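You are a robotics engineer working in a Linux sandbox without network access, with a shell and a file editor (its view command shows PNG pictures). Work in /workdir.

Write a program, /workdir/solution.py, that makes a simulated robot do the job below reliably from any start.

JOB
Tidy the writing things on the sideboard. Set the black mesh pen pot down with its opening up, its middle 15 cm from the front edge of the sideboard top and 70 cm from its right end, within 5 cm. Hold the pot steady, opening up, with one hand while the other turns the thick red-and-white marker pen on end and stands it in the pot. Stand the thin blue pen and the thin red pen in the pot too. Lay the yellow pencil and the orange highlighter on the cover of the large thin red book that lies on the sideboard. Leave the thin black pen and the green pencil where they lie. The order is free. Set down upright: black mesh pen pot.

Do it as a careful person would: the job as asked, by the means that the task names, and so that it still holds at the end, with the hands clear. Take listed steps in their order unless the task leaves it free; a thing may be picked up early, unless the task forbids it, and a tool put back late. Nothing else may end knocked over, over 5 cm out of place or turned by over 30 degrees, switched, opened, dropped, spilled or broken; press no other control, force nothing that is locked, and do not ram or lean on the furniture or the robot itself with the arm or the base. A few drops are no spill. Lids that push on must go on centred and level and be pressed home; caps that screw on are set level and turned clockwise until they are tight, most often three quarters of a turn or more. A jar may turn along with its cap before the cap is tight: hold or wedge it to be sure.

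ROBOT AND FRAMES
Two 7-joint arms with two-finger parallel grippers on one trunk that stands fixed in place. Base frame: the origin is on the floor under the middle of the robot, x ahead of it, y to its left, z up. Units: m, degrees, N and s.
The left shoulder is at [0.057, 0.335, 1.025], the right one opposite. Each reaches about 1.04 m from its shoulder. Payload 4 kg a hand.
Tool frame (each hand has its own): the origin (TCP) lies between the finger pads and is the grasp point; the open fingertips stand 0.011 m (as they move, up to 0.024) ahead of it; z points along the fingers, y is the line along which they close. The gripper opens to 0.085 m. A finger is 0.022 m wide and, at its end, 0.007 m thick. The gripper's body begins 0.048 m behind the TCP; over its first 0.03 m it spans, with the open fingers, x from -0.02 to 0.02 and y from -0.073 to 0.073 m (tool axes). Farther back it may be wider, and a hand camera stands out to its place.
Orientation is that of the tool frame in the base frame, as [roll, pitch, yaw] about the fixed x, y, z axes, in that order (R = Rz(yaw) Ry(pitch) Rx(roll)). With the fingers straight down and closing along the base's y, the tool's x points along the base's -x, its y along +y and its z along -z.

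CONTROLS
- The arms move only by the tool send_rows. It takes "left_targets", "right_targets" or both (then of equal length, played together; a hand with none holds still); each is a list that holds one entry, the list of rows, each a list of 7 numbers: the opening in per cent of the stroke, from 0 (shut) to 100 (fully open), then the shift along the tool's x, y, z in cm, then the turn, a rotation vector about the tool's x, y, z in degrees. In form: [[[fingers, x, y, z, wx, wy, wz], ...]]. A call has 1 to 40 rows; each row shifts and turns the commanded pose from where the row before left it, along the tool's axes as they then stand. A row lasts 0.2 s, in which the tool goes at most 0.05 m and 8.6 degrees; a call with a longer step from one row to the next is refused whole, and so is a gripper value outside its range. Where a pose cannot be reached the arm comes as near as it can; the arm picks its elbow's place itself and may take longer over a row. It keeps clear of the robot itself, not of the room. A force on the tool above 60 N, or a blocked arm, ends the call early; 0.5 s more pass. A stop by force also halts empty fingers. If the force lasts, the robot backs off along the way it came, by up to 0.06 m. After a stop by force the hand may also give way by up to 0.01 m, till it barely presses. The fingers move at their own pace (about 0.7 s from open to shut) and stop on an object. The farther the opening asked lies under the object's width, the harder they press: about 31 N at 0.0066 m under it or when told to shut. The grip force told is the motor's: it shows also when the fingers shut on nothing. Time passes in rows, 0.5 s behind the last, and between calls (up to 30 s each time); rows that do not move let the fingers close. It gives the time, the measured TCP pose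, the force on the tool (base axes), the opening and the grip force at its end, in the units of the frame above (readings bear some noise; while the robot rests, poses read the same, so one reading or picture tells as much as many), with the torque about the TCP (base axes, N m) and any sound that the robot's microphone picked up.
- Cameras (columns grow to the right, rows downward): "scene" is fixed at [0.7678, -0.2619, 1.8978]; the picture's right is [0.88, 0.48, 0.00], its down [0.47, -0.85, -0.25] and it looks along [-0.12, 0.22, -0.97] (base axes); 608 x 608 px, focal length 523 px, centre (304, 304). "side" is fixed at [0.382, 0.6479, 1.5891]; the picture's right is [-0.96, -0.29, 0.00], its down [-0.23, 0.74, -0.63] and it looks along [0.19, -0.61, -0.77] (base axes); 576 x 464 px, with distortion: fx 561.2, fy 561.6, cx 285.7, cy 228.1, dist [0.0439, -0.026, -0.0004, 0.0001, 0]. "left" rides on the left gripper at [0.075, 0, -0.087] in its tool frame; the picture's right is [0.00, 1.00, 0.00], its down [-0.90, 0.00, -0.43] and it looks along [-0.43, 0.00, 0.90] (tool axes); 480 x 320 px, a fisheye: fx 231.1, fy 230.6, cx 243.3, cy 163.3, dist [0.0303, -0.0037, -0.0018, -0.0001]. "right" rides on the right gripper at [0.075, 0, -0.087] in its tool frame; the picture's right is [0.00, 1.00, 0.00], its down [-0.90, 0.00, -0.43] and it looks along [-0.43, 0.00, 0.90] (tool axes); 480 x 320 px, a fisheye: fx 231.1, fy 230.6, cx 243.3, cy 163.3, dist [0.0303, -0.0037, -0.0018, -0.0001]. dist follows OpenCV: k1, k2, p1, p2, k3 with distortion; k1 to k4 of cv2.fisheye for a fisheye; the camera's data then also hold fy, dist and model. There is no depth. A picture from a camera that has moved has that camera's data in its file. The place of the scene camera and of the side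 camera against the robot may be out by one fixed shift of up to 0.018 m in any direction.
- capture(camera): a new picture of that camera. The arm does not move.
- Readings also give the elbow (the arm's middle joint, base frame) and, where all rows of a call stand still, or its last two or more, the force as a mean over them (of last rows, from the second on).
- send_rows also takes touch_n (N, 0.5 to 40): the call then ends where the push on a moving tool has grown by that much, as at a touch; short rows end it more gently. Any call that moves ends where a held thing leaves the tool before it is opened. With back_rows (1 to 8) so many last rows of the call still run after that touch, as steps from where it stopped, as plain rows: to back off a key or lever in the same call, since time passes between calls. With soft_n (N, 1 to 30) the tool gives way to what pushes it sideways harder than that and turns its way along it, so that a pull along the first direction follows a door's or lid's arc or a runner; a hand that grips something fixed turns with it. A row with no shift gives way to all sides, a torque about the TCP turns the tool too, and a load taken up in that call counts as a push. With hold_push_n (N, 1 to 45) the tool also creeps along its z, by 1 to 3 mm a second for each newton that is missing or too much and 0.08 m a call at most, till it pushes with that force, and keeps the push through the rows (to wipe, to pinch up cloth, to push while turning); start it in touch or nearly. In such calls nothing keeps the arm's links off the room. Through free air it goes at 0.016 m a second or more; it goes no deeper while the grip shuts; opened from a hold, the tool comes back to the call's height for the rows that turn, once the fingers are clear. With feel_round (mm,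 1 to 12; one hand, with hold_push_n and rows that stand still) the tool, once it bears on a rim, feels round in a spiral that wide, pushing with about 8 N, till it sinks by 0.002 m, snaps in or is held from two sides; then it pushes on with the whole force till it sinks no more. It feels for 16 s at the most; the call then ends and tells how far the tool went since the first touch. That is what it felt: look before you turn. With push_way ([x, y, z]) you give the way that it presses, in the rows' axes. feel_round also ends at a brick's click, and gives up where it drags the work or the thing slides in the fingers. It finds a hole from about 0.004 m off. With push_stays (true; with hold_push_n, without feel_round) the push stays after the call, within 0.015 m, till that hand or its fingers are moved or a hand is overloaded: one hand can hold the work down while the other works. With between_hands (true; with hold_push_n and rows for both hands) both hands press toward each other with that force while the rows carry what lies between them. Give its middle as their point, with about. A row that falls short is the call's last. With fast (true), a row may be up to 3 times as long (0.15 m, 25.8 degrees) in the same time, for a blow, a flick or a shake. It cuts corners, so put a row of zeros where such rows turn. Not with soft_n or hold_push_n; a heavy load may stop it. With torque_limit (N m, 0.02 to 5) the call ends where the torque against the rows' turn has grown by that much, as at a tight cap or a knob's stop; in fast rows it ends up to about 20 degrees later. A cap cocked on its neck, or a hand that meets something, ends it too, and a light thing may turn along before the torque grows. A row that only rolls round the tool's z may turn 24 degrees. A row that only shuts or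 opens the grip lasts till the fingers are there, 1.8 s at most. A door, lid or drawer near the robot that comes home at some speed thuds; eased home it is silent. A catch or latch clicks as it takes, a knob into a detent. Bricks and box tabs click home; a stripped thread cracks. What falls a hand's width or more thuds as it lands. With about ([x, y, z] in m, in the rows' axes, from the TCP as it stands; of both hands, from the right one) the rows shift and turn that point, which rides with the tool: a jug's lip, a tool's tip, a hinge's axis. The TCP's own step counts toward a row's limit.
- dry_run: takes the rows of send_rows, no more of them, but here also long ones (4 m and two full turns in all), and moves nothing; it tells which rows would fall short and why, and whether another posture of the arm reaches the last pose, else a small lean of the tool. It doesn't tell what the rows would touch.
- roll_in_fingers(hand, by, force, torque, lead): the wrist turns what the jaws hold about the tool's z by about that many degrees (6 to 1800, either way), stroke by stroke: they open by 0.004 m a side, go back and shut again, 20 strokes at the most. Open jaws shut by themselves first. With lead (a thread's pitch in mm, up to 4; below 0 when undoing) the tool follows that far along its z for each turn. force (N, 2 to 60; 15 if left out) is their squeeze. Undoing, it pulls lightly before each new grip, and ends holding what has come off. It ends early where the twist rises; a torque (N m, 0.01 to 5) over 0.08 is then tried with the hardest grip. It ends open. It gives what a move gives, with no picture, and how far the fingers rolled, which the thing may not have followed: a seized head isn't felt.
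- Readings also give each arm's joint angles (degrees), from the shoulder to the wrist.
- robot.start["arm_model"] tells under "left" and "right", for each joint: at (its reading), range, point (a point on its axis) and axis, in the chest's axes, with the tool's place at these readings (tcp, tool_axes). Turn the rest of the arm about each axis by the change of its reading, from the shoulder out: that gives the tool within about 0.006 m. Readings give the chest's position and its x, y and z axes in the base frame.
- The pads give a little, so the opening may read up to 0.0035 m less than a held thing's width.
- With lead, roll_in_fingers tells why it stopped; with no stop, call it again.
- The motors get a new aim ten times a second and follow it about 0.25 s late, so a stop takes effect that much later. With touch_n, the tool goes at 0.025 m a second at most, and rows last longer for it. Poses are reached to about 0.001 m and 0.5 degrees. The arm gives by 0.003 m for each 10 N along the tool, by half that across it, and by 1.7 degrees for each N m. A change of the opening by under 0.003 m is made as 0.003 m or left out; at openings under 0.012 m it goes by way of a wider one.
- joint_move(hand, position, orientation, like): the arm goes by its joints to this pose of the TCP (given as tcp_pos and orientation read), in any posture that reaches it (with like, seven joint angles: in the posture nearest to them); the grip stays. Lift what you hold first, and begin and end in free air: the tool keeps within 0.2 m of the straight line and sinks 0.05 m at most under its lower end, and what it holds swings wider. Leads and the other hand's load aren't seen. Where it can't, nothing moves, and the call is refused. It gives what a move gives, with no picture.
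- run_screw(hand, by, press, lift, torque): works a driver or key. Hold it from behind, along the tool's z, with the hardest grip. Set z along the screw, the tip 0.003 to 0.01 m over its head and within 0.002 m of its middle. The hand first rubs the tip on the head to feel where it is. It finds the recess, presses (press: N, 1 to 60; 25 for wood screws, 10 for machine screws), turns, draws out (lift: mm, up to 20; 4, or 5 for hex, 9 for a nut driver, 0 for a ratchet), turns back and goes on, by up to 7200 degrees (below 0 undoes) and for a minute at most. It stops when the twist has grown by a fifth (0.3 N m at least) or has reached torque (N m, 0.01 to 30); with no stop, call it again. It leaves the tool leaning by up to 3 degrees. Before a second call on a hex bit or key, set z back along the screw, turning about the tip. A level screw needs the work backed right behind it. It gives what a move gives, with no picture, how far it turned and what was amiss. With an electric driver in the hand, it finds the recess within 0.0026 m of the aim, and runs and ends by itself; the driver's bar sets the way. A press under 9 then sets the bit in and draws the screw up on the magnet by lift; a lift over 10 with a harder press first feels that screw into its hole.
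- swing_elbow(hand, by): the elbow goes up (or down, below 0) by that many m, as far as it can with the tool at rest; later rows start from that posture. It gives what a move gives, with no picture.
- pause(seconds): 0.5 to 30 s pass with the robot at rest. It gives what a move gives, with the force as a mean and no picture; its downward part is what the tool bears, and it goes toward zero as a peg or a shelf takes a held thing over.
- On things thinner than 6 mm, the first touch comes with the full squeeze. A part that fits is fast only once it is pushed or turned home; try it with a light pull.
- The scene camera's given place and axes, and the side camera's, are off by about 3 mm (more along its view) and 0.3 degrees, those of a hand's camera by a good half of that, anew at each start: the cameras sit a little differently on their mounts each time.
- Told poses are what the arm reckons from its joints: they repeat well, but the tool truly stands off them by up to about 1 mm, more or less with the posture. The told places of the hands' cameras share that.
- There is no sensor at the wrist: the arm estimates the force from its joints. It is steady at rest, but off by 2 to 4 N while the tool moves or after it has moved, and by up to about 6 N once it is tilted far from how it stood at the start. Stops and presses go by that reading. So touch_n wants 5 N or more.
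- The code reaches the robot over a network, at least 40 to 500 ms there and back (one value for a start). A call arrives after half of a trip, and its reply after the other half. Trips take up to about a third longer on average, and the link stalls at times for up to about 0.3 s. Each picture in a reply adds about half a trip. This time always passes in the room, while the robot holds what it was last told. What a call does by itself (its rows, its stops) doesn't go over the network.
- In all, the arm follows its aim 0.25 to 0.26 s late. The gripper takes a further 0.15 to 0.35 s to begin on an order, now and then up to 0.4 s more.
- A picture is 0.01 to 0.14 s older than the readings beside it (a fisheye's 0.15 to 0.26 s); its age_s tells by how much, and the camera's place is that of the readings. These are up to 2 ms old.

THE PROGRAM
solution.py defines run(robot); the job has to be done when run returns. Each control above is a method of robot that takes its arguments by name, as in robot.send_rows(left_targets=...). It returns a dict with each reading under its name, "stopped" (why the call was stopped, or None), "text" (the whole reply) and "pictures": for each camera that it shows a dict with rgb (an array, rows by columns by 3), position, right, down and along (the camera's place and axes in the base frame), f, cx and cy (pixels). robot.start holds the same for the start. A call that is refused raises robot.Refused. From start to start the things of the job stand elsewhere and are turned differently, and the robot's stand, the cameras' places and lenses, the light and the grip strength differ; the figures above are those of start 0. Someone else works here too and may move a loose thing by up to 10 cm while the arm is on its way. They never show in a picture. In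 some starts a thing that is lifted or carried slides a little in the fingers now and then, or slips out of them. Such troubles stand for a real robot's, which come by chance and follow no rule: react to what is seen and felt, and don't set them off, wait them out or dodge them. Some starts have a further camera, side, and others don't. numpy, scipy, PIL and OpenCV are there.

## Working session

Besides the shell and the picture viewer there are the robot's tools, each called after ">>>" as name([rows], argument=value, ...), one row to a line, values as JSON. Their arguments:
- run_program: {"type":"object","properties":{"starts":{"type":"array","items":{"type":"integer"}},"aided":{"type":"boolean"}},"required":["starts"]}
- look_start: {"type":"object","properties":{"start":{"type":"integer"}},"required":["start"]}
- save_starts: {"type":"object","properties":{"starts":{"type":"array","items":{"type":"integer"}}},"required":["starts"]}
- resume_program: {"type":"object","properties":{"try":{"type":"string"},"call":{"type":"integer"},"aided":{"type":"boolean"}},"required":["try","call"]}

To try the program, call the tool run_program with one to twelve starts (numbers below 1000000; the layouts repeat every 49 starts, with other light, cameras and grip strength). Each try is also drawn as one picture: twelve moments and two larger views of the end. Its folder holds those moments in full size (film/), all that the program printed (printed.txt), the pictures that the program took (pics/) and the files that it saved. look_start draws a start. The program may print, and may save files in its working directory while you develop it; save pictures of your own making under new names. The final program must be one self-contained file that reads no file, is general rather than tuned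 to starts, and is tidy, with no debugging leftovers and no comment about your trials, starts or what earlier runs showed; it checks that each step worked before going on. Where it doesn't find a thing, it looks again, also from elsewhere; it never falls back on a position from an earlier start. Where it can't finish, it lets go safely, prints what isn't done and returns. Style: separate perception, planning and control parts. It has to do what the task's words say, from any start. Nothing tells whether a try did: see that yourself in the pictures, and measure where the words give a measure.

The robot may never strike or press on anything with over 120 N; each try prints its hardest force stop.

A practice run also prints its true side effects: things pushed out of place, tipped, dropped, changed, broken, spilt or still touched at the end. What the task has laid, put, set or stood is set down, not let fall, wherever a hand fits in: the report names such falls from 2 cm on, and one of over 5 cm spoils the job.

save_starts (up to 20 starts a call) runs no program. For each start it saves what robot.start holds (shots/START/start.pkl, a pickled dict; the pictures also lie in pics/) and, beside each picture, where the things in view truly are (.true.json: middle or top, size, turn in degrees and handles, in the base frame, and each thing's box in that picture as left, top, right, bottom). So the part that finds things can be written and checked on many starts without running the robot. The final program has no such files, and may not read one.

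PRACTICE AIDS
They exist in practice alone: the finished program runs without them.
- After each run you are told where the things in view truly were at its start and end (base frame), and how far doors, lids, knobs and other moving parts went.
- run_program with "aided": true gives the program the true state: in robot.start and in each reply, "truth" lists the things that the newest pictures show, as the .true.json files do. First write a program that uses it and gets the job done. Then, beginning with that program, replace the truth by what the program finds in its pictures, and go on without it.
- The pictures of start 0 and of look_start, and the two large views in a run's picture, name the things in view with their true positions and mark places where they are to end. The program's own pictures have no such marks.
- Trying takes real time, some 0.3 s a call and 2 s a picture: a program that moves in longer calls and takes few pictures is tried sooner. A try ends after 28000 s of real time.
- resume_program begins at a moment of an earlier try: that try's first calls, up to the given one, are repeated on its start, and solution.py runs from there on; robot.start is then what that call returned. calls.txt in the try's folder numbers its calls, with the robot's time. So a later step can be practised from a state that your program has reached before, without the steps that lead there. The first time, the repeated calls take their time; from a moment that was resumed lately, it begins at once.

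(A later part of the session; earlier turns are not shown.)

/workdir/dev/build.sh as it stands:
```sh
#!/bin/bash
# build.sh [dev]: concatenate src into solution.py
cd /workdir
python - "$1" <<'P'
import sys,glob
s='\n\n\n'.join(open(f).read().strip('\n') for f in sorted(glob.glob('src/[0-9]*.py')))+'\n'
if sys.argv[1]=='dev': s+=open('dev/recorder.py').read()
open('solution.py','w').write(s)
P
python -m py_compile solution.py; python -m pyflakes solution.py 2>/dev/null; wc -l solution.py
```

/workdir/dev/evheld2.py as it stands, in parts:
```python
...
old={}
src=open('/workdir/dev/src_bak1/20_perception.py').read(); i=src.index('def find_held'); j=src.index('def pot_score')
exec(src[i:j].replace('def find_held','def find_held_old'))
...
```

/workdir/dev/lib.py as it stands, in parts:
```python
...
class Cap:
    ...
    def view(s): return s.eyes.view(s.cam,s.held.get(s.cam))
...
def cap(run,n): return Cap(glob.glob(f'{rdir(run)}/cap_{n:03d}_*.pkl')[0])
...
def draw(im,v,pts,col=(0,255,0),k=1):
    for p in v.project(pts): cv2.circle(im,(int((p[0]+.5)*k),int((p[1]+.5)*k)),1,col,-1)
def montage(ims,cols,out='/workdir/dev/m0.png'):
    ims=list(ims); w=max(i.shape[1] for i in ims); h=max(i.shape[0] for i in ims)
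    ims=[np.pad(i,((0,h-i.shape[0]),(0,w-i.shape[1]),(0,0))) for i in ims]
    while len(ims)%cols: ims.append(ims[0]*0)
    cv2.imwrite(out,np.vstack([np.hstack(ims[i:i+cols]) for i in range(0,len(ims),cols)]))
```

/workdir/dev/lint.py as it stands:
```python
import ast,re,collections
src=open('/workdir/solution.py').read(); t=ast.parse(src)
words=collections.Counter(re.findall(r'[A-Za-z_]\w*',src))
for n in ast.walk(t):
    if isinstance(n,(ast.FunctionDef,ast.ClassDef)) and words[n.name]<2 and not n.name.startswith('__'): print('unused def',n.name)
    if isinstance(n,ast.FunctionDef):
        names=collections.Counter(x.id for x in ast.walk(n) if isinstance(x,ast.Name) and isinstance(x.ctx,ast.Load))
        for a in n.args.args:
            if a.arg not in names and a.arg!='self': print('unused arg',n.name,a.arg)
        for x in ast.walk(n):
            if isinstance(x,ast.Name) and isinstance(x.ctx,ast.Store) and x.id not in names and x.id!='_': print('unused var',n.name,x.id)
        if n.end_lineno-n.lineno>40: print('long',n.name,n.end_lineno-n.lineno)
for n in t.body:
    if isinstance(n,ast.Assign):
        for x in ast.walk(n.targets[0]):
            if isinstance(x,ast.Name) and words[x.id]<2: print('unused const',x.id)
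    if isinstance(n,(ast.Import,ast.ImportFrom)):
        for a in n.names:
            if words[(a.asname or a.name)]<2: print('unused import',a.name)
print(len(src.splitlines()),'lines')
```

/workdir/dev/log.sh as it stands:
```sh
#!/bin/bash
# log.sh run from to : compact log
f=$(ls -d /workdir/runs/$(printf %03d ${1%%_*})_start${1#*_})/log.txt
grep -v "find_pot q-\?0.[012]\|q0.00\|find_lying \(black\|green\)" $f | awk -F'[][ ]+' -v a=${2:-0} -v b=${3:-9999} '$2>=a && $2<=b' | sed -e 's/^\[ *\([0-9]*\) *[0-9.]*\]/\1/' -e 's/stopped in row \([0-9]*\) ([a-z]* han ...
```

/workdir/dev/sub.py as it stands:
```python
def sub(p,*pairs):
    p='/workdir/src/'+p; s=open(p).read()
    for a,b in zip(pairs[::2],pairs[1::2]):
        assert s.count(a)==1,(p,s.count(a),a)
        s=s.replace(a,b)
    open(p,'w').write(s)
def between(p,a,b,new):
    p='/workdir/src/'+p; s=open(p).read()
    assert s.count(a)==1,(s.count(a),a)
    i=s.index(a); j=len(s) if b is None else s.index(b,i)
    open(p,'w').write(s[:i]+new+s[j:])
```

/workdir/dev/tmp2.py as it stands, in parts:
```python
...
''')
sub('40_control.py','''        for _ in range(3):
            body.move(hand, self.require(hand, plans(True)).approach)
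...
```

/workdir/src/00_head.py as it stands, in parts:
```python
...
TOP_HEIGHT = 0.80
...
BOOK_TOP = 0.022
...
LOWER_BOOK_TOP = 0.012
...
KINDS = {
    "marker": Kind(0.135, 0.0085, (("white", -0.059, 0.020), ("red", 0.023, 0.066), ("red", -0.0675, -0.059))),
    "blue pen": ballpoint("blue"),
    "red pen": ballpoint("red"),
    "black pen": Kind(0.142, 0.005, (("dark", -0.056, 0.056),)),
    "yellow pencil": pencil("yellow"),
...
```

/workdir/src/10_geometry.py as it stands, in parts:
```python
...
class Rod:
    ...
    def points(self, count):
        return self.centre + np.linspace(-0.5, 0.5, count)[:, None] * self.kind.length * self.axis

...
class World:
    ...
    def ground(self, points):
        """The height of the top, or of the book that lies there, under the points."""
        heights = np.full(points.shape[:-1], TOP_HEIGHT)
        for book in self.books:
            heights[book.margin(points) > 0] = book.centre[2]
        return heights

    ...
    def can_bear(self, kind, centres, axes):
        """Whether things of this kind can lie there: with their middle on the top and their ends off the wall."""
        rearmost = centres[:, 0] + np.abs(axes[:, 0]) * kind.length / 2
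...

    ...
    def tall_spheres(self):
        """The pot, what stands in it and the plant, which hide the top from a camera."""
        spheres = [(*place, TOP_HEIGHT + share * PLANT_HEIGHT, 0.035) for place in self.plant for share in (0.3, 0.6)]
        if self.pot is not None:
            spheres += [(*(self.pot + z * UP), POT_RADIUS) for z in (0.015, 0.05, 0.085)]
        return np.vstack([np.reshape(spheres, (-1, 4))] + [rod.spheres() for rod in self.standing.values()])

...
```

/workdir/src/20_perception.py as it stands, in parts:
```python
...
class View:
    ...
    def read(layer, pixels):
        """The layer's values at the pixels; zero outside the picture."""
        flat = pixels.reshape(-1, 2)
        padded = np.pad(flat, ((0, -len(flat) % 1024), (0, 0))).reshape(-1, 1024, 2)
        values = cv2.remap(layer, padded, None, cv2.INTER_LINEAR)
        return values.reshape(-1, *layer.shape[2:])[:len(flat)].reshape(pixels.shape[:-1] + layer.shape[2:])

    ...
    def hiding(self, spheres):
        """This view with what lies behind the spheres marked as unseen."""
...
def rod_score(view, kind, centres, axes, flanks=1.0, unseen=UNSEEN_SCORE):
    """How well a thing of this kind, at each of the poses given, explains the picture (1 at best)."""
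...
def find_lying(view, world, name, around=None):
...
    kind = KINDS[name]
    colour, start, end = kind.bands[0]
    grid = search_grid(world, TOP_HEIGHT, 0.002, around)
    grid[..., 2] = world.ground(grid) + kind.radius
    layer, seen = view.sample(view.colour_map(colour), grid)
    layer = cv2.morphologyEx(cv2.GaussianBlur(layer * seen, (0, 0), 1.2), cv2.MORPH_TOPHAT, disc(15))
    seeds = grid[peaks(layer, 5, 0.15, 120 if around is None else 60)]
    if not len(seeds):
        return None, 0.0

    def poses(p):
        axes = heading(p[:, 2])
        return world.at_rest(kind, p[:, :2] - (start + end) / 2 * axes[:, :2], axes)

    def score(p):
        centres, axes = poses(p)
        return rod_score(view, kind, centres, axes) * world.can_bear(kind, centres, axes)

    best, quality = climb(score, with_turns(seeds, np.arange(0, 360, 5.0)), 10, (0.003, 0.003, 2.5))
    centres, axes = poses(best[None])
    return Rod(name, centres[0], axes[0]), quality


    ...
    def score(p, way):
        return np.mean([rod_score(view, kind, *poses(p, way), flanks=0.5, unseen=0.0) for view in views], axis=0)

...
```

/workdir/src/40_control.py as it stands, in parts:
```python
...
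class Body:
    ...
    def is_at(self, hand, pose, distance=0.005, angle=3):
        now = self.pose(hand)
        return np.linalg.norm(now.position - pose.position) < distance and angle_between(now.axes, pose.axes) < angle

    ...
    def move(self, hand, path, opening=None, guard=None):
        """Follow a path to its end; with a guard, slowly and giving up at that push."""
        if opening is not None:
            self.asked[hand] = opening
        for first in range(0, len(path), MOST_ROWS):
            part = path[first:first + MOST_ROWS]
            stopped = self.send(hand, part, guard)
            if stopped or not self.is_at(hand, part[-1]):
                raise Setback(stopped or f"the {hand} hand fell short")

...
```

```bash
cd /workdir && export OMP_NUM_THREADS=1 && bash dev/log.sh 16_202 8 45 | grep -E "capture|L high|>" | head -30; cat > /tmp/v.py <<'E'
exec(open('/workdir/dev/lib.py').read())
ims=[]
for r,n,name in (('16_202',25,'highlighter'),('16_202',31,'highlighter'),('19_227',166,'red pen'),('15_181',127,'red pen')):
    c=cap(r,n); v=c.view().hiding(c.world.tall_spheres()); last=c.world.lying.get(name)
    rod,q=find_lying(v,c.world,name,last.centre if last else None); im=cv2.resize(v.rgb[...,::-1].copy(),None,fx=1.5,fy=1.5)
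    draw(im,v,rod.points(12),k=1.5); print(q,rod); ims.append(im)
montage(ims,2)
E
python /tmp/v.py
```

```text
8 L highlighter q0.56 seen1.0 [ 0.708 -0.112 0.808] b-71 d0 err[2 4 0] Tyaw-74 Ttilt0
8 L highlighter q0.63 seen1.0 [ 0.703 -0.117 0.808] b-73 d0 err[-3 -1 0] Tyaw-74 Ttilt0
9 capture scene
9 L highlighter q0.89 seen1.0 [ 0.709 -0.112 0.808] b-74 d0 err[3 4 0] Tyaw-74 Ttilt0
10 capture scene
10 L highlighter q0.89 seen1.0 [ 0.706 -0.115 0.808] b-73 d0 err[0 1 0] Tyaw-74 Ttilt0
10 > lay_on_book yellow pencil 4.2 
11 > pick right yellow pencil 
13 capture right
13 L highlighter q0.49 seen0.5 [ 0.697 -0.116 0.808] b-83 d0 err[-9 0 0] Tyaw-74 Ttilt0
17 capture right
17 L highlighter q0.37 seen0.5 [ 0.692 -0.106 0.808] b92 d0 err[-14 10 0] Tyaw-74 Ttilt0
17 > grasp right cost 0.0 open 0.024 held [0. 0. 0.02] [1. 0. 0.] roll 0
22 > lay right 
25 capture right
25 L highlighter q0.61 seen1.0 [ 0.716 -0.177 0.822] b-80 d13 err[ 10 -61 14] Tyaw-74 Ttilt0
31 capture right
31 L highlighter q0.70 seen1.0 [ 0.713 -0.158 0.82 ] b-78 d11 err[ 7 -42 12] Tyaw-74 Ttilt0
34 capture scene
34 L highlighter q0.89 seen1.0 [ 0.706 -0.115 0.808] b-73 d0 err[0 1 0] Tyaw-74 Ttilt0
34 > lay_on_book highlighter 4.2 
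35 > pick right highlighter 
37 capture right
37 L highlighter q0.93 seen1.0 [ 0.705 -0.115 0.808] b-73 d0 err[-1 1 0] Tyaw-74 Ttilt0
41 capture right
41 L highlighter q0.92 seen1.0 [ 0.705 -0.112 0.808] b-73 d0 err[-1 4 0] Tyaw-74 Ttilt0
41 > grasp right cost 0.0 open 0.033 held [0. 0. 0.014] [ 1. -0. 0.] roll 0
0.5988848209381104 Rod(name='highlighter', centre=array([ 0.715, -0.173,  0.821]), axis=array([ 0.166, -0.965,  0.204]))
0.6965221166610718 Rod(name='highlighter', centre=array([ 0.713, -0.157,  0.82 ]), axis=array([ 0.212, -0.961,  0.177]))
0.5814062356948853 Rod(name='red pen', centre=array([ 0.633, -0.4  ,  0.827]), axis=array([-0.616, -0.788,  0.   ]))
0.43314632773399353 Rod(name='red pen', centre=array([0.701, 0.091, 0.805]), axis=array([-0.797, -0.604,  0.   ]))
```

View /workdir/dev/m0.png

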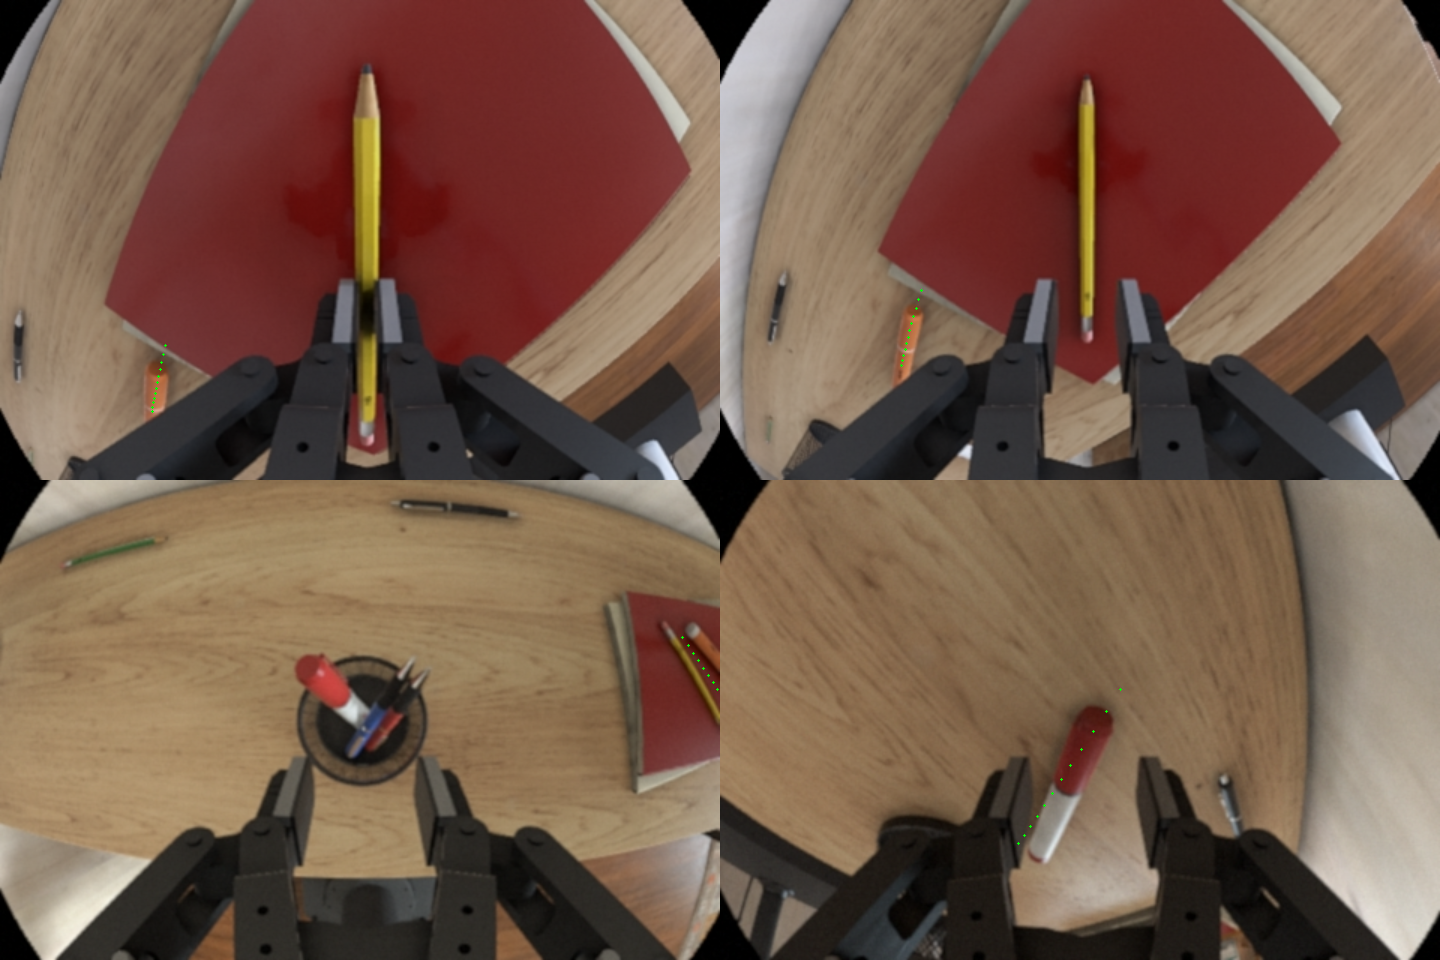

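```bash
cd /workdir && export OMP_NUM_THREADS=1 && cat > /tmp/e6.py <<'E'
exec(open('/workdir/dev/sub.py').read())
sub('20_perception.py','''    """The best match for a thing that lies on the top or a book, and its score."""
    kind = KINDS[name]
    colour, start, end = kind.bands[0]
''','''    """The best match for a thing that lies on the top or a book, and its score.

    Red things are not sought on the red cover, where any strip between two others would pass for one.
    """
    kind = KINDS[name]
    colour, start, end = kind.bands[0]
    is_red = any(band[0] == "red" for band in kind.bands)
    highest_ground = TOP_HEIGHT + (LOWER_BOOK_TOP if is_red else BOOK_TOP) + 0.001
''','''        return rod_score(view, kind, centres, axes) * world.can_bear(kind, centres, axes)
''','''        possible = world.can_bear(kind, centres, axes) & (world.ground(centres) < highest_ground)
        return rod_score(view, kind, centres, axes) * possible
''')
sub('40_control.py','''            if stopped or not self.is_at(hand, part[-1]):''','''            if stopped or not self.is_at(hand, part[-1], 0.009):''')
E
python /tmp/e6.py; python /tmp/v.py; cut -c1-150 dev/fake_a.txt | tail -32
```

```text
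0.5988848209381104 Rod(name='highlighter', centre=array([ 0.715, -0.173,  0.821]), axis=array([ 0.166, -0.965,  0.204]))
0.6965221166610718 Rod(name='highlighter', centre=array([ 0.713, -0.157,  0.82 ]), axis=array([ 0.212, -0.961,  0.177]))
0.26216915249824524 Rod(name='red pen', centre=array([ 0.738, -0.468,  0.825]), axis=array([ 0.387, -0.906, -0.173]))
0.43314632773399353 Rod(name='red pen', centre=array([0.701, 0.091, 0.805]), axis=array([-0.797, -0.604,  0.   ]))
 0  28s sp7 j2 -7 wall16 rs1 yel:r0.0 m45 hig:r2.8 m49 pot:l-60 mar:r0.0 blu:l0.0 red:l0.0
 1  26s sp13 j2 -8 wall10 rs1 yel:r0.0 m44 hig:r0.2 m36 pot:l-75 mar:r0.0 blu:l0.0 red:l0.0
 2  27s sp8 j2 -7 wall15 rs0 yel:r0.0 m35 hig:r1.3 m49 pot:l-60 mar:r0.0 blu:l0.0 red:l0.3
 3  27s sp9 j2 -7 wall6 rs1 yel:r0.0 m45 hig:r2.0 m50 pot:l-60 mar:r0.0 blu:l0.0 red:l0.0
 4  37s sp11 j2 -6 wall13 rs2 yel:r0.0 m34 pot:l-60 mar:r0.0 hig:l0.7 ASIDE hig:r0.2 m49 blu:l0.3 red:l0.3
 5  30s sp7 j2 -7 wall16 rs1 yel:r0.0 m45 hig:r0.2 m37 pot:l-60 mar:r0.0 blu:l0.0 red:l0.3
 6  27s sp7 j2 -7 wall16 rs0 yel:r0.0 m43 hig:r0.2 m42 pot:l-60 mar:r0.0 blu:l0.0 red:l0.3
 7  38s sp10 j2 -6 wall16 rs1 yel:r0.0 m46 pot:l-60 mar:r0.0 hig:l3.3 ASIDE hig:r0.2 m37 blu:l0.3 red:l0.0
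 8  31s sp8 j2 -7 wall15 rs3 yel:r0.0 m32 hig:r0.2 m32 pot:l-60 mar:r0.0 blu:l0.0 red:l0.3
 9  28s sp14 j2 -8 wall18 rs3 yel:r0.0 m37 hig:r0.2 m42 pot:l-60 mar:r0.0 blu:l0.3 red:l0.0
10  24s sp7 j2 -6 wall17 rs1 yel:r0.0 m35 hig:r3.3 m36 pot:l-60 mar:r0.0 blu:l0.0 red:l0.5
11  29s sp9 j2 -13 wall5 rs3 yel:r0.0 m43 hig:r3.1 m45 pot:l-60 mar:r0.0 blu:l0.0 red:l0.0
12  34s sp3 j2 -9 wall21 rs1 yel:r0.0 m40 hig:r0.2 m33 pot:l-75 mar:r0.0 blu:l0.0 red:l0.0
13  35s sp8 j2 -8 wall15 rs1 yel:r0.0 m47 hig:r1.1 m37 pot:l-60 mar:r0.0 blu:l0.0 red:l0.0
14  36s sp7 j2 -11 wall12 rs3 yel:r0.0 m34 hig:r1.3 m34 pot:l-60 mar:r0.0 blu:l0.0 red:l0.0
15  33s sp8 j2 -7 wall15 rs1 yel:r0.0 m39 hig:r1.1 m48 pot:l-60 mar:r0.0 blu:l0.0 red:l0.3
16  34s sp7 j2 -7 wall16 rs2 yel:r3.3 m44 hig:r0.2 m37 pot:l-60 mar:r0.0 blu:l0.0 red:l0.0
17  30s sp6 j2 -8 wall19 rs2 yel:r0.0 m44 hig:r0.4 m35 pot:l-60 mar:r0.0 blu:l0.0 red:l0.3
18  31s sp8 j2 -7 wall15 rs3 yel:r0.0 m32 hig:r0.2 m42 pot:l-60 mar:r0.0 blu:l0.0 red:l0.3
19  34s sp7 j2 -10 wall12 rs3 yel:r0.0 m43 hig:r0.2 m52 pot:l-60 mar:r0.0 blu:l0.0 red:l0.0
```

```bash
cd /workdir; cat dev/fake_a.txt | tail -70; ps aux | grep fake | head
```

```text
 0  28s sp7 j2 -7 wall16 rs1 yel:r0.0 m45 hig:r2.8 m49 pot:l-60 mar:r0.0 blu:l0.0 red:l0.0
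 1  26s sp13 j2 -8 wall10 rs1 yel:r0.0 m44 hig:r0.2 m36 pot:l-75 mar:r0.0 blu:l0.0 red:l0.0
 2  27s sp8 j2 -7 wall15 rs0 yel:r0.0 m35 hig:r1.3 m49 pot:l-60 mar:r0.0 blu:l0.0 red:l0.3
 3  27s sp9 j2 -7 wall6 rs1 yel:r0.0 m45 hig:r2.0 m50 pot:l-60 mar:r0.0 blu:l0.0 red:l0.0
 4  37s sp11 j2 -6 wall13 rs2 yel:r0.0 m34 pot:l-60 mar:r0.0 hig:l0.7 ASIDE hig:r0.2 m49 blu:l0.3 red:l0.3
 5  30s sp7 j2 -7 wall16 rs1 yel:r0.0 m45 hig:r0.2 m37 pot:l-60 mar:r0.0 blu:l0.0 red:l0.3
 6  27s sp7 j2 -7 wall16 rs0 yel:r0.0 m43 hig:r0.2 m42 pot:l-60 mar:r0.0 blu:l0.0 red:l0.3
 7  38s sp10 j2 -6 wall16 rs1 yel:r0.0 m46 pot:l-60 mar:r0.0 hig:l3.3 ASIDE hig:r0.2 m37 blu:l0.3 red:l0.0
 8  31s sp8 j2 -7 wall15 rs3 yel:r0.0 m32 hig:r0.2 m32 pot:l-60 mar:r0.0 blu:l0.0 red:l0.3
 9  28s sp14 j2 -8 wall18 rs3 yel:r0.0 m37 hig:r0.2 m42 pot:l-60 mar:r0.0 blu:l0.3 red:l0.0
10  24s sp7 j2 -6 wall17 rs1 yel:r0.0 m35 hig:r3.3 m36 pot:l-60 mar:r0.0 blu:l0.0 red:l0.5
11  29s sp9 j2 -13 wall5 rs3 yel:r0.0 m43 hig:r3.1 m45 pot:l-60 mar:r0.0 blu:l0.0 red:l0.0
12  34s sp3 j2 -9 wall21 rs1 yel:r0.0 m40 hig:r0.2 m33 pot:l-75 mar:r0.0 blu:l0.0 red:l0.0
13  35s sp8 j2 -8 wall15 rs1 yel:r0.0 m47 hig:r1.1 m37 pot:l-60 mar:r0.0 blu:l0.0 red:l0.0
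14  36s sp7 j2 -11 wall12 rs3 yel:r0.0 m34 hig:r1.3 m34 pot:l-60 mar:r0.0 blu:l0.0 red:l0.0
15  33s sp8 j2 -7 wall15 rs1 yel:r0.0 m39 hig:r1.1 m48 pot:l-60 mar:r0.0 blu:l0.0 red:l0.3
16  34s sp7 j2 -7 wall16 rs2 yel:r3.3 m44 hig:r0.2 m37 pot:l-60 mar:r0.0 blu:l0.0 red:l0.0
17  30s sp6 j2 -8 wall19 rs2 yel:r0.0 m44 hig:r0.4 m35 pot:l-60 mar:r0.0 blu:l0.0 red:l0.3
18  31s sp8 j2 -7 wall15 rs3 yel:r0.0 m32 hig:r0.2 m42 pot:l-60 mar:r0.0 blu:l0.0 red:l0.3
19  34s sp7 j2 -10 wall12 rs3 yel:r0.0 m43 hig:r0.2 m52 pot:l-60 mar:r0.0 blu:l0.0 red:l0.0
agent     8249  0.0  0.0   4320  2680 ?        S    17:40   0:00 grep fake
```

```bash
cd /workdir; bash dev/build.sh; python dev/lint.py; wc -l solution.py; sed -n 1,420p solution.py
```

```text
2081 solution.py
unused arg place_pot _
2081 lines
2081 solution.py
"""Tidy the writing things on the sideboard.

The file has four parts: geometry and the robot's shape, perception, planning and control.
Lengths are in metres, angles in degrees, and places in the robot's base frame.
"""
import copy
import itertools
from collections import Counter
from dataclasses import dataclass, field, replace
from functools import partial

import cv2
import numpy as np
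from scipy.optimize import least_squares
from scipy.spatial import cKDTree
from scipy.spatial.transform import Rotation

# ======================================================================================
# The job and the shapes of its things
# ======================================================================================

POT_FROM_FRONT = 0.15
POT_FROM_RIGHT = 0.70

TOP_HEIGHT = 0.80
WITHIN_REACH = (0.55, 0.85, -0.45, 0.45)
POT_RADIUS = 0.040
POT_INNER_RADIUS = 0.0365
POT_HEIGHT = 0.098
POT_FLOOR = 0.006
BOOK_SIZE = (0.20, 0.26)
BOOK_TOP = 0.022
LOWER_BOOK_SIZE = (0.21, 0.28)
LOWER_BOOK_TOP = 0.012
PLANT_HEIGHT = 0.25


@dataclass(frozen=True)
class Kind:
    """A pen-shaped thing. Its bands are (colour, from, to) along the axis, measured from the middle."""
    length: float
    radius: float
    bands: tuple


def ballpoint(colour):
    return Kind(0.142, 0.005, ((colour, -0.060, 0.021), ("dark", 0.021, 0.053)))


def pencil(colour):
    return Kind(0.172, 0.004, ((colour, -0.067, 0.067),))


KINDS = {
    "marker": Kind(0.135, 0.0085, (("white", -0.059, 0.020), ("red", 0.023, 0.066), ("red", -0.0675, -0.059))),
    "blue pen": ballpoint("blue"),
    "red pen": ballpoint("red"),
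    "black pen": Kind(0.142, 0.005, (("dark", -0.056, 0.056),)),
    "yellow pencil": pencil("yellow"),
    "green pencil": pencil("green"),
    "highlighter": Kind(0.122, 0.0085, (("orange", -0.051, 0.061), ("white", -0.060, -0.052))),
}
FOR_THE_BOOK = ("yellow pencil", "highlighter")
THIN_PENS = ("blue pen", "red pen")
FOR_THE_POT = ("marker", *THIN_PENS)
HANDS = ("left", "right")
OTHER = {"left": "right", "right": "left"}


# ======================================================================================
# Geometry, the robot's shape and the model of the sideboard
# ======================================================================================

UP = np.array([0.0, 0.0, 1.0])
AHEAD = np.array([1.0, 0.0, 0.0])
LEFTWARD = np.array([0.0, 1.0, 0.0])
FINGERS_DOWN = np.diag([1.0, -1.0, -1.0])

STROKE = 0.085
PAD_HALF_WIDTH = 0.011
PAD_THICKNESS = 0.007
PAD_SPHERES = 24
PAD_CENTRE = np.array([0.0, 0.0, 0.018])
WRIST_BEHIND_TCP = 0.309


def unit(vectors):
    return vectors / (np.linalg.norm(vectors, axis=-1, keepdims=True) + 1e-12)


def heading(degrees):
    """Level unit vectors with these bearings."""
    angle = np.radians(degrees)
    return np.stack([np.cos(angle), np.sin(angle), 0 * angle], -1)


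def bearing(vector):
    return float(np.degrees(np.arctan2(vector[1], vector[0])))


def wrapped(degrees):
    return (degrees + 180) % 360 - 180


def turn(axis, degrees):
    return Rotation.from_rotvec(np.radians(degrees) * np.asarray(axis)).as_matrix()


def angle_between(first, second):
    return float(np.degrees(np.arccos(np.clip((np.trace(first.T @ second) - 1) / 2, -1, 1))))


def level_distance(first, second):
    return float(np.linalg.norm((first - second)[:2]))


def plane_grid(low, high, z, step):
    xs, ys = np.meshgrid(np.arange(low[0], high[0], step), np.arange(low[1], high[1], step), indexing="ij")
    return np.dstack([xs, ys, np.full_like(xs, z)])


def tool_axes(yaw, tilt):
    """The camera's side faces yaw, and the fingers swing from straight down toward it by tilt."""
    return turn(UP, yaw) @ turn(LEFTWARD, -tilt) @ FINGERS_DOWN


@dataclass(frozen=True)
class Pose:
    position: np.ndarray
    axes: np.ndarray

    def to_base(self, points):
        return self.position + points @ self.axes.T

    def to_tool(self, points):
        return (points - self.position) @ self.axes

    def shifted(self, shift):
        return Pose(self.position + shift, self.axes)

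    def backed(self, distance):
        return self.shifted(-distance * self.axes[:, 2])

    def yaw_and_lean(self):
        """The orientation as a turn about the vertical and a lean that turns with it."""
        rotation = Rotation.from_matrix(self.axes @ FINGERS_DOWN)
        _, _, z, w = rotation.as_quat()
        yaw = 2 * np.arctan2(z, w)
        return np.degrees(yaw), (Rotation.from_rotvec(-yaw * UP) * rotation).as_rotvec()


def blend(start, end, fractions, long_way=False):
    """Orientations between those of two poses. What the hand holds level stays level."""
    (yaw_a, lean_a), (yaw_b, lean_b) = start.yaw_and_lean(), end.yaw_and_lean()
    change = wrapped(yaw_b - yaw_a)
    if long_way:
        change -= np.copysign(360, change)
    part = np.asarray(fractions)[:, None]
    yaws = Rotation.from_rotvec(np.radians(yaw_a + part * change) * UP)
    return (yaws * Rotation.from_rotvec(lean_a + part * (lean_b - lean_a))).as_matrix() @ FINGERS_DOWN


def leg(start, end, step=0.03, via=None, long_way=False):
    """Poses from just after start to end, each one row from the last; straight, or curved toward via."""
    middle = (start.position + end.position) / 2 if via is None else via
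    control = 2 * middle - (start.position + end.position) / 2
    speed = 2 * max(np.linalg.norm(control - start.position), np.linalg.norm(end.position - control))
    coarse = blend(start, end, np.linspace(0, 1, 9), long_way)
    turning = 8 * max(angle_between(a, b) for a, b in zip(coarse, coarse[1:]))
    count = max(1, int(np.ceil(max(speed / step, turning / min(6.0, 300 * step)))))
    t = np.arange(1, count + 1)[:, None] / count
    positions = (1 - t) ** 2 * start.position + 2 * t * (1 - t) * control + t ** 2 * end.position
    return [Pose(p, axes) for p, axes in zip(positions, blend(start, end, t[:, 0], long_way))]


def fingertip_lead(opening):
    """How far the fingertips stand ahead of the TCP."""
    return float(np.interp(opening, (0.0, 0.017, 0.026, 0.043, 0.06, STROKE),
                           (0.0239, 0.0241, 0.0238, 0.0218, 0.0185, 0.0108)))


def fingertip_drop(axes, opening):
    """How far the lowest corner of the fingers lies under the TCP."""
    corner = (PAD_HALF_WIDTH, opening / 2 + PAD_THICKNESS)
    return float(np.abs(axes[2, :2]) @ corner - axes[2, 2] * fingertip_lead(opening))


def hand_spheres(opening):
    """The hand as rows of (x, y, z, radius) in the tool frame; the pads come first."""
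    half, tip = opening / 2, fingertip_lead(opening)
    knuckle = np.array([0, np.interp(opening, (0, STROKE), (0.054, 0.064)),
                        np.interp(opening, (0, STROKE), (-0.063, -0.084)), 0.012])
    joint = np.array([0, half + 0.024, tip - 0.045, 0.012])
    pad = [(x, half + 0.0035, tip - back, 0.0038) for x in (-0.0075, 0, 0.0075)
           for back in (0.0035, 0.012, 0.021, 0.030)]
    links = [joint + (knuckle - joint) * t for t in (0, 0.25, 0.5, 0.75, 1)]
    links += [(x, half + 0.007, tip - back, 0.006) for x in (-0.004, 0.004) for back in (0.016, 0.024, 0.032)]
    links += [(x, half + 0.008, tip - 0.044, 0.009) for x in (-0.007, 0.007)]
    links += [(x, (half + 0.018) / 2, (tip - 0.12) / 2, 0.011) for x in (-0.009, 0.009)]
    links += [(0, 0.018, -0.069, 0.023), (0, 0.036, -0.085, 0.016), (0.057, 0.028, -0.152, 0.025)]
    body = [(0.081, 0, -0.099, 0.019), (0.053, 0, -0.115, 0.013), (-0.042, 0, -0.101, 0.023)]
    body += [(0, 0, z, 0.040) for z in (-0.118, -0.145, -0.175, -0.205, -0.235)] + [(0, 0, -0.27, 0.046)]
    mirror = np.array([1, -1, 1, 1])
    return np.vstack([pad, np.array(pad) * mirror, links, np.array(links) * mirror, body])


def placed(spheres, poses):
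    """Spheres given in the tool frame, at each of the poses."""
    centres = np.array([pose.position for pose in poses])[:, None] + \
        spheres[:, :3] @ np.array([pose.axes.T for pose in poses])
    return np.dstack([centres, np.broadcast_to(spheres[:, 3], centres.shape[:2])])


class Arm:
    """Kinematics of one arm, to foresee the postures through which a path takes it."""

    def __init__(self, model, chest_position, chest_axes):
        chest = Pose(np.array(chest_position), np.array(chest_axes).T)
        self.readings = np.array(model["at"])
        self.limits = np.array(model["range"])
        self.points = chest.to_base(np.array(model["point"]))
        self.joint_axes = unit(np.array(model["axis"]) @ chest.axes.T)
        self.tool = Pose(chest.to_base(np.array(model["tcp"])), chest.axes @ np.array(model["tool_axes"]).T)
        self.shoulder = self.points[1]

    def forward(self, joints):
        """The tool's pose at these joint angles, with a point on each joint's axis and that axis."""
        turns = Rotation.from_rotvec(self.joint_axes * np.radians(joints - self.readings)[:, None]).as_matrix()
        rotation, shift = np.eye(3), np.zeros(3)
        points, axes = np.empty((7, 3)), np.empty((7, 3))
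        for i in range(7):
            points[i], axes[i] = rotation @ self.points[i] + shift, rotation @ self.joint_axes[i]
            rotation = rotation @ turns[i]
            shift = points[i] - rotation @ self.points[i]
        return Pose(rotation @ self.tool.position + shift, rotation @ self.tool.axes), points, axes

    def stretch(self, pose):
        """The distance from the shoulder to the wrist."""
        return float(np.linalg.norm(pose.backed(WRIST_BEHIND_TCP).position - self.shoulder))

    def follow(self, joints, path, reserve):
        """The postures along a path, by least joint motion; None if a joint comes within reserve of its limit."""
        def spare(angles):
            return np.minimum(angles - self.limits[:, 0], self.limits[:, 1] - angles)

        postures, least = [], np.minimum(reserve, spare(joints) - 0.5)
        for target in path:
            for _ in range(12):
                pose, points, axes = self.forward(joints)
                twist = target.axes @ pose.axes.T
                spin = (twist - twist.T)[(2, 0, 1), (1, 2, 0)] / 2
                error = np.concatenate([target.position - pose.position, spin])
                if np.abs(error).max() < 0.001:
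                    break
                jacobian = np.vstack([np.cross(axes, pose.position - points).T, axes.T])
                step = jacobian.T @ np.linalg.solve(jacobian @ jacobian.T + 0.0004 * np.eye(6), error)
                joints = joints + np.degrees(step)
            if np.abs(error).max() > 0.003 or np.any(spare(joints) < least):
                return None
            postures.append(joints)
        return postures

    def link_spheres(self, joints):
        """The upper arm and the forearm as rows of (x, y, z, radius)."""
        _, points, _ = self.forward(joints)
        upper = np.linspace(points[1], points[3], 9)
        fore = np.linspace(points[3], points[5], 8)[1:]
        return np.column_stack([np.vstack([upper, fore]), [0.056] * 8 + [0.068] + [0.05] * 6 + [0.058]])

    def spheres(self, joints, opening):
        return np.vstack([self.link_spheres(joints), placed(hand_spheres(opening), [self.forward(joints)[0]])[0]])


@dataclass(frozen=True)
class Rod:
    """A pen-shaped thing, in the base frame or, while it is held, in the tool frame."""
    name: str
    centre: np.ndarray
    axis: np.ndarray

    @property
    def kind(self):
        return KINDS[self.name]

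    def points(self, count):
        return self.centre + np.linspace(-0.5, 0.5, count)[:, None] * self.kind.length * self.axis

    def spheres(self, count=15):
        return np.column_stack([self.points(count), np.full(count, self.kind.radius)])

    def distance(self, points):
        offset = points - self.centre
        reach = self.kind.length / 2 - self.kind.radius / 2
        along = np.clip(offset @ self.axis, -reach, reach)[..., None]
        return np.linalg.norm(offset - along * self.axis, axis=-1) - self.kind.radius

    def offset_from(self, other):
        """How far this thing's ends are from those of another, whichever way round that lies."""
        ends, others = self.points(2), other.points(2)
        return min(np.linalg.norm(ends - others[::way], axis=1).max() for way in (1, -1))

    def to_tool(self, pose):
        return Rod(self.name, pose.to_tool(self.centre), self.axis @ pose.axes)

    def to_base(self, pose):
        return Rod(self.name, pose.to_base(self.centre), pose.axes @ self.axis)


@dataclass(frozen=True)
class Book:
    """The middle of a book's cover, the direction of its long side, and its width and length."""
    centre: np.ndarray
    axis: np.ndarray
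    size: tuple = BOOK_SIZE

    def margin(self, points):
        """How far inside the cover's outline the points are."""
        offset = points - self.centre
        return np.minimum(self.size[1] / 2 - np.abs(offset @ self.axis),
                          self.size[0] / 2 - np.abs(offset @ np.cross(UP, self.axis)))


@dataclass
class World:
    """The sideboard's top and what is known to be on it.

    A wall stands behind it and one to its left. The red book lies on the middle of a lower one, askew.
    """
    front: float
    back: float
    right: float
    left: float
    pot: np.ndarray = None
    book: Book = None
    lying: dict = field(default_factory=dict)
    standing: dict = field(default_factory=dict)
    plant: np.ndarray = field(default_factory=lambda: np.empty((0, 2)))
    lower_book_turn: float = 0.0

    @property
    def books(self):
        """The lower book and the red one, once that is found."""
        if self.book is None:
            return []
        axis = heading(bearing(self.book.axis) + self.lower_book_turn)
        return [Book(self.book.centre + (LOWER_BOOK_TOP - BOOK_TOP) * UP, axis, LOWER_BOOK_SIZE), self.book]

    @property
    def pot_goal(self):
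        return np.array([self.front + POT_FROM_FRONT, self.right + POT_FROM_RIGHT, TOP_HEIGHT])

    def margin(self, points):
        """How far inside the top's outline the points are."""
        x, y = points[..., 0], points[..., 1]
        return np.minimum.reduce([x - self.front, self.back - x, y - self.right, self.left - y])

    def ground(self, points):
        """The height of the top, or of the book that lies there, under the points."""
        heights = np.full(points.shape[:-1], TOP_HEIGHT)
        for book in self.books:
            heights[book.margin(points) > 0] = book.centre[2]
        return heights

    def at_rest(self, kind, places, axes):
        """Centres and axes of things that lie over these places, borne at one point on each side of their middle."""
        along = np.linspace(-0.5, 0.5, 16) * kind.length
        centres = np.column_stack([places[:, :2], np.zeros(len(places))])
        ground = self.ground(centres[:, None] + along[:, None] * axes[:, None])
        behind, ahead = np.repeat(range(8), 8), np.tile(range(8, 16), 8)
        slopes = (ground[:, ahead] - ground[:, behind]) / (along[ahead] - along[behind])
        heights = ground[:, behind] - slopes * along[behind]
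        centres[:, 2] = heights.max(1) + kind.radius
        return centres, unit(axes + np.take_along_axis(slopes, heights.argmax(1)[:, None], 1) * UP)

    def can_bear(self, kind, centres, axes):
        """Whether things of this kind can lie there: with their middle on the top and their ends off the wall."""
        rearmost = centres[:, 0] + np.abs(axes[:, 0]) * kind.length / 2
        return (self.margin(centres) > -0.004) & (rearmost < self.back - kind.radius - 0.008)

    def is_on_book(self, name):
        rod = self.lying.get(name)
        return rod is not None and self.book is not None and self.book.margin(rod.points(2)).min() > 0.003

    def is_hemmed_in(self, rod):
        """Whether there is too little room for a finger on either side of a lying thing's middle."""
        beside = (rod.kind.radius + 0.012) * np.outer((1, -1), unit(np.cross(UP, rod.axis)))
        fingers = rod.centre + beside + (0.016 - rod.kind.radius) * UP
        return self.without(rod.name).clearance(np.column_stack([fingers, (0.012, 0.012)])) < 0

    def without(self, name):
        return replace(self, lying={key: rod for key, rod in self.lying.items() if key != name})

    def without_pot(self):
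        return replace(self, pot=None, standing={})

    def move_pot(self, foot):
        self.standing = {name: replace(rod, centre=rod.centre + foot - self.pot) for name, rod in self.standing.items()}
        self.pot = foot

    def with_pot_at(self, foot):
        world = replace(self)
        world.move_pot(foot)
        return world

    def is_taken(self, rod):
        """Whether another thing is known to lie where this one seems to."""
        others = (other for other in self.lying.values() if other.name != rod.name)
        return any(np.mean(other.distance(rod.points(15)) < 0) > 0.3 for other in others)

    def tall_spheres(self):
        """The pot, what stands in it and the plant, which hide the top from a camera."""
        spheres = [(*place, TOP_HEIGHT + share * PLANT_HEIGHT, 0.035) for place in self.plant for share in (0.3, 0.6)]
        if self.pot is not None:
            spheres += [(*(self.pot + z * UP), POT_RADIUS) for z in (0.015, 0.05, 0.085)]
        return np.vstack([np.reshape(spheres, (-1, 4))] + [rod.spheres() for rod in self.standing.values()])

    def covering_spheres(self):
        """The tall things and the books."""
        if self.book is None:
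            return self.tall_spheres()
```

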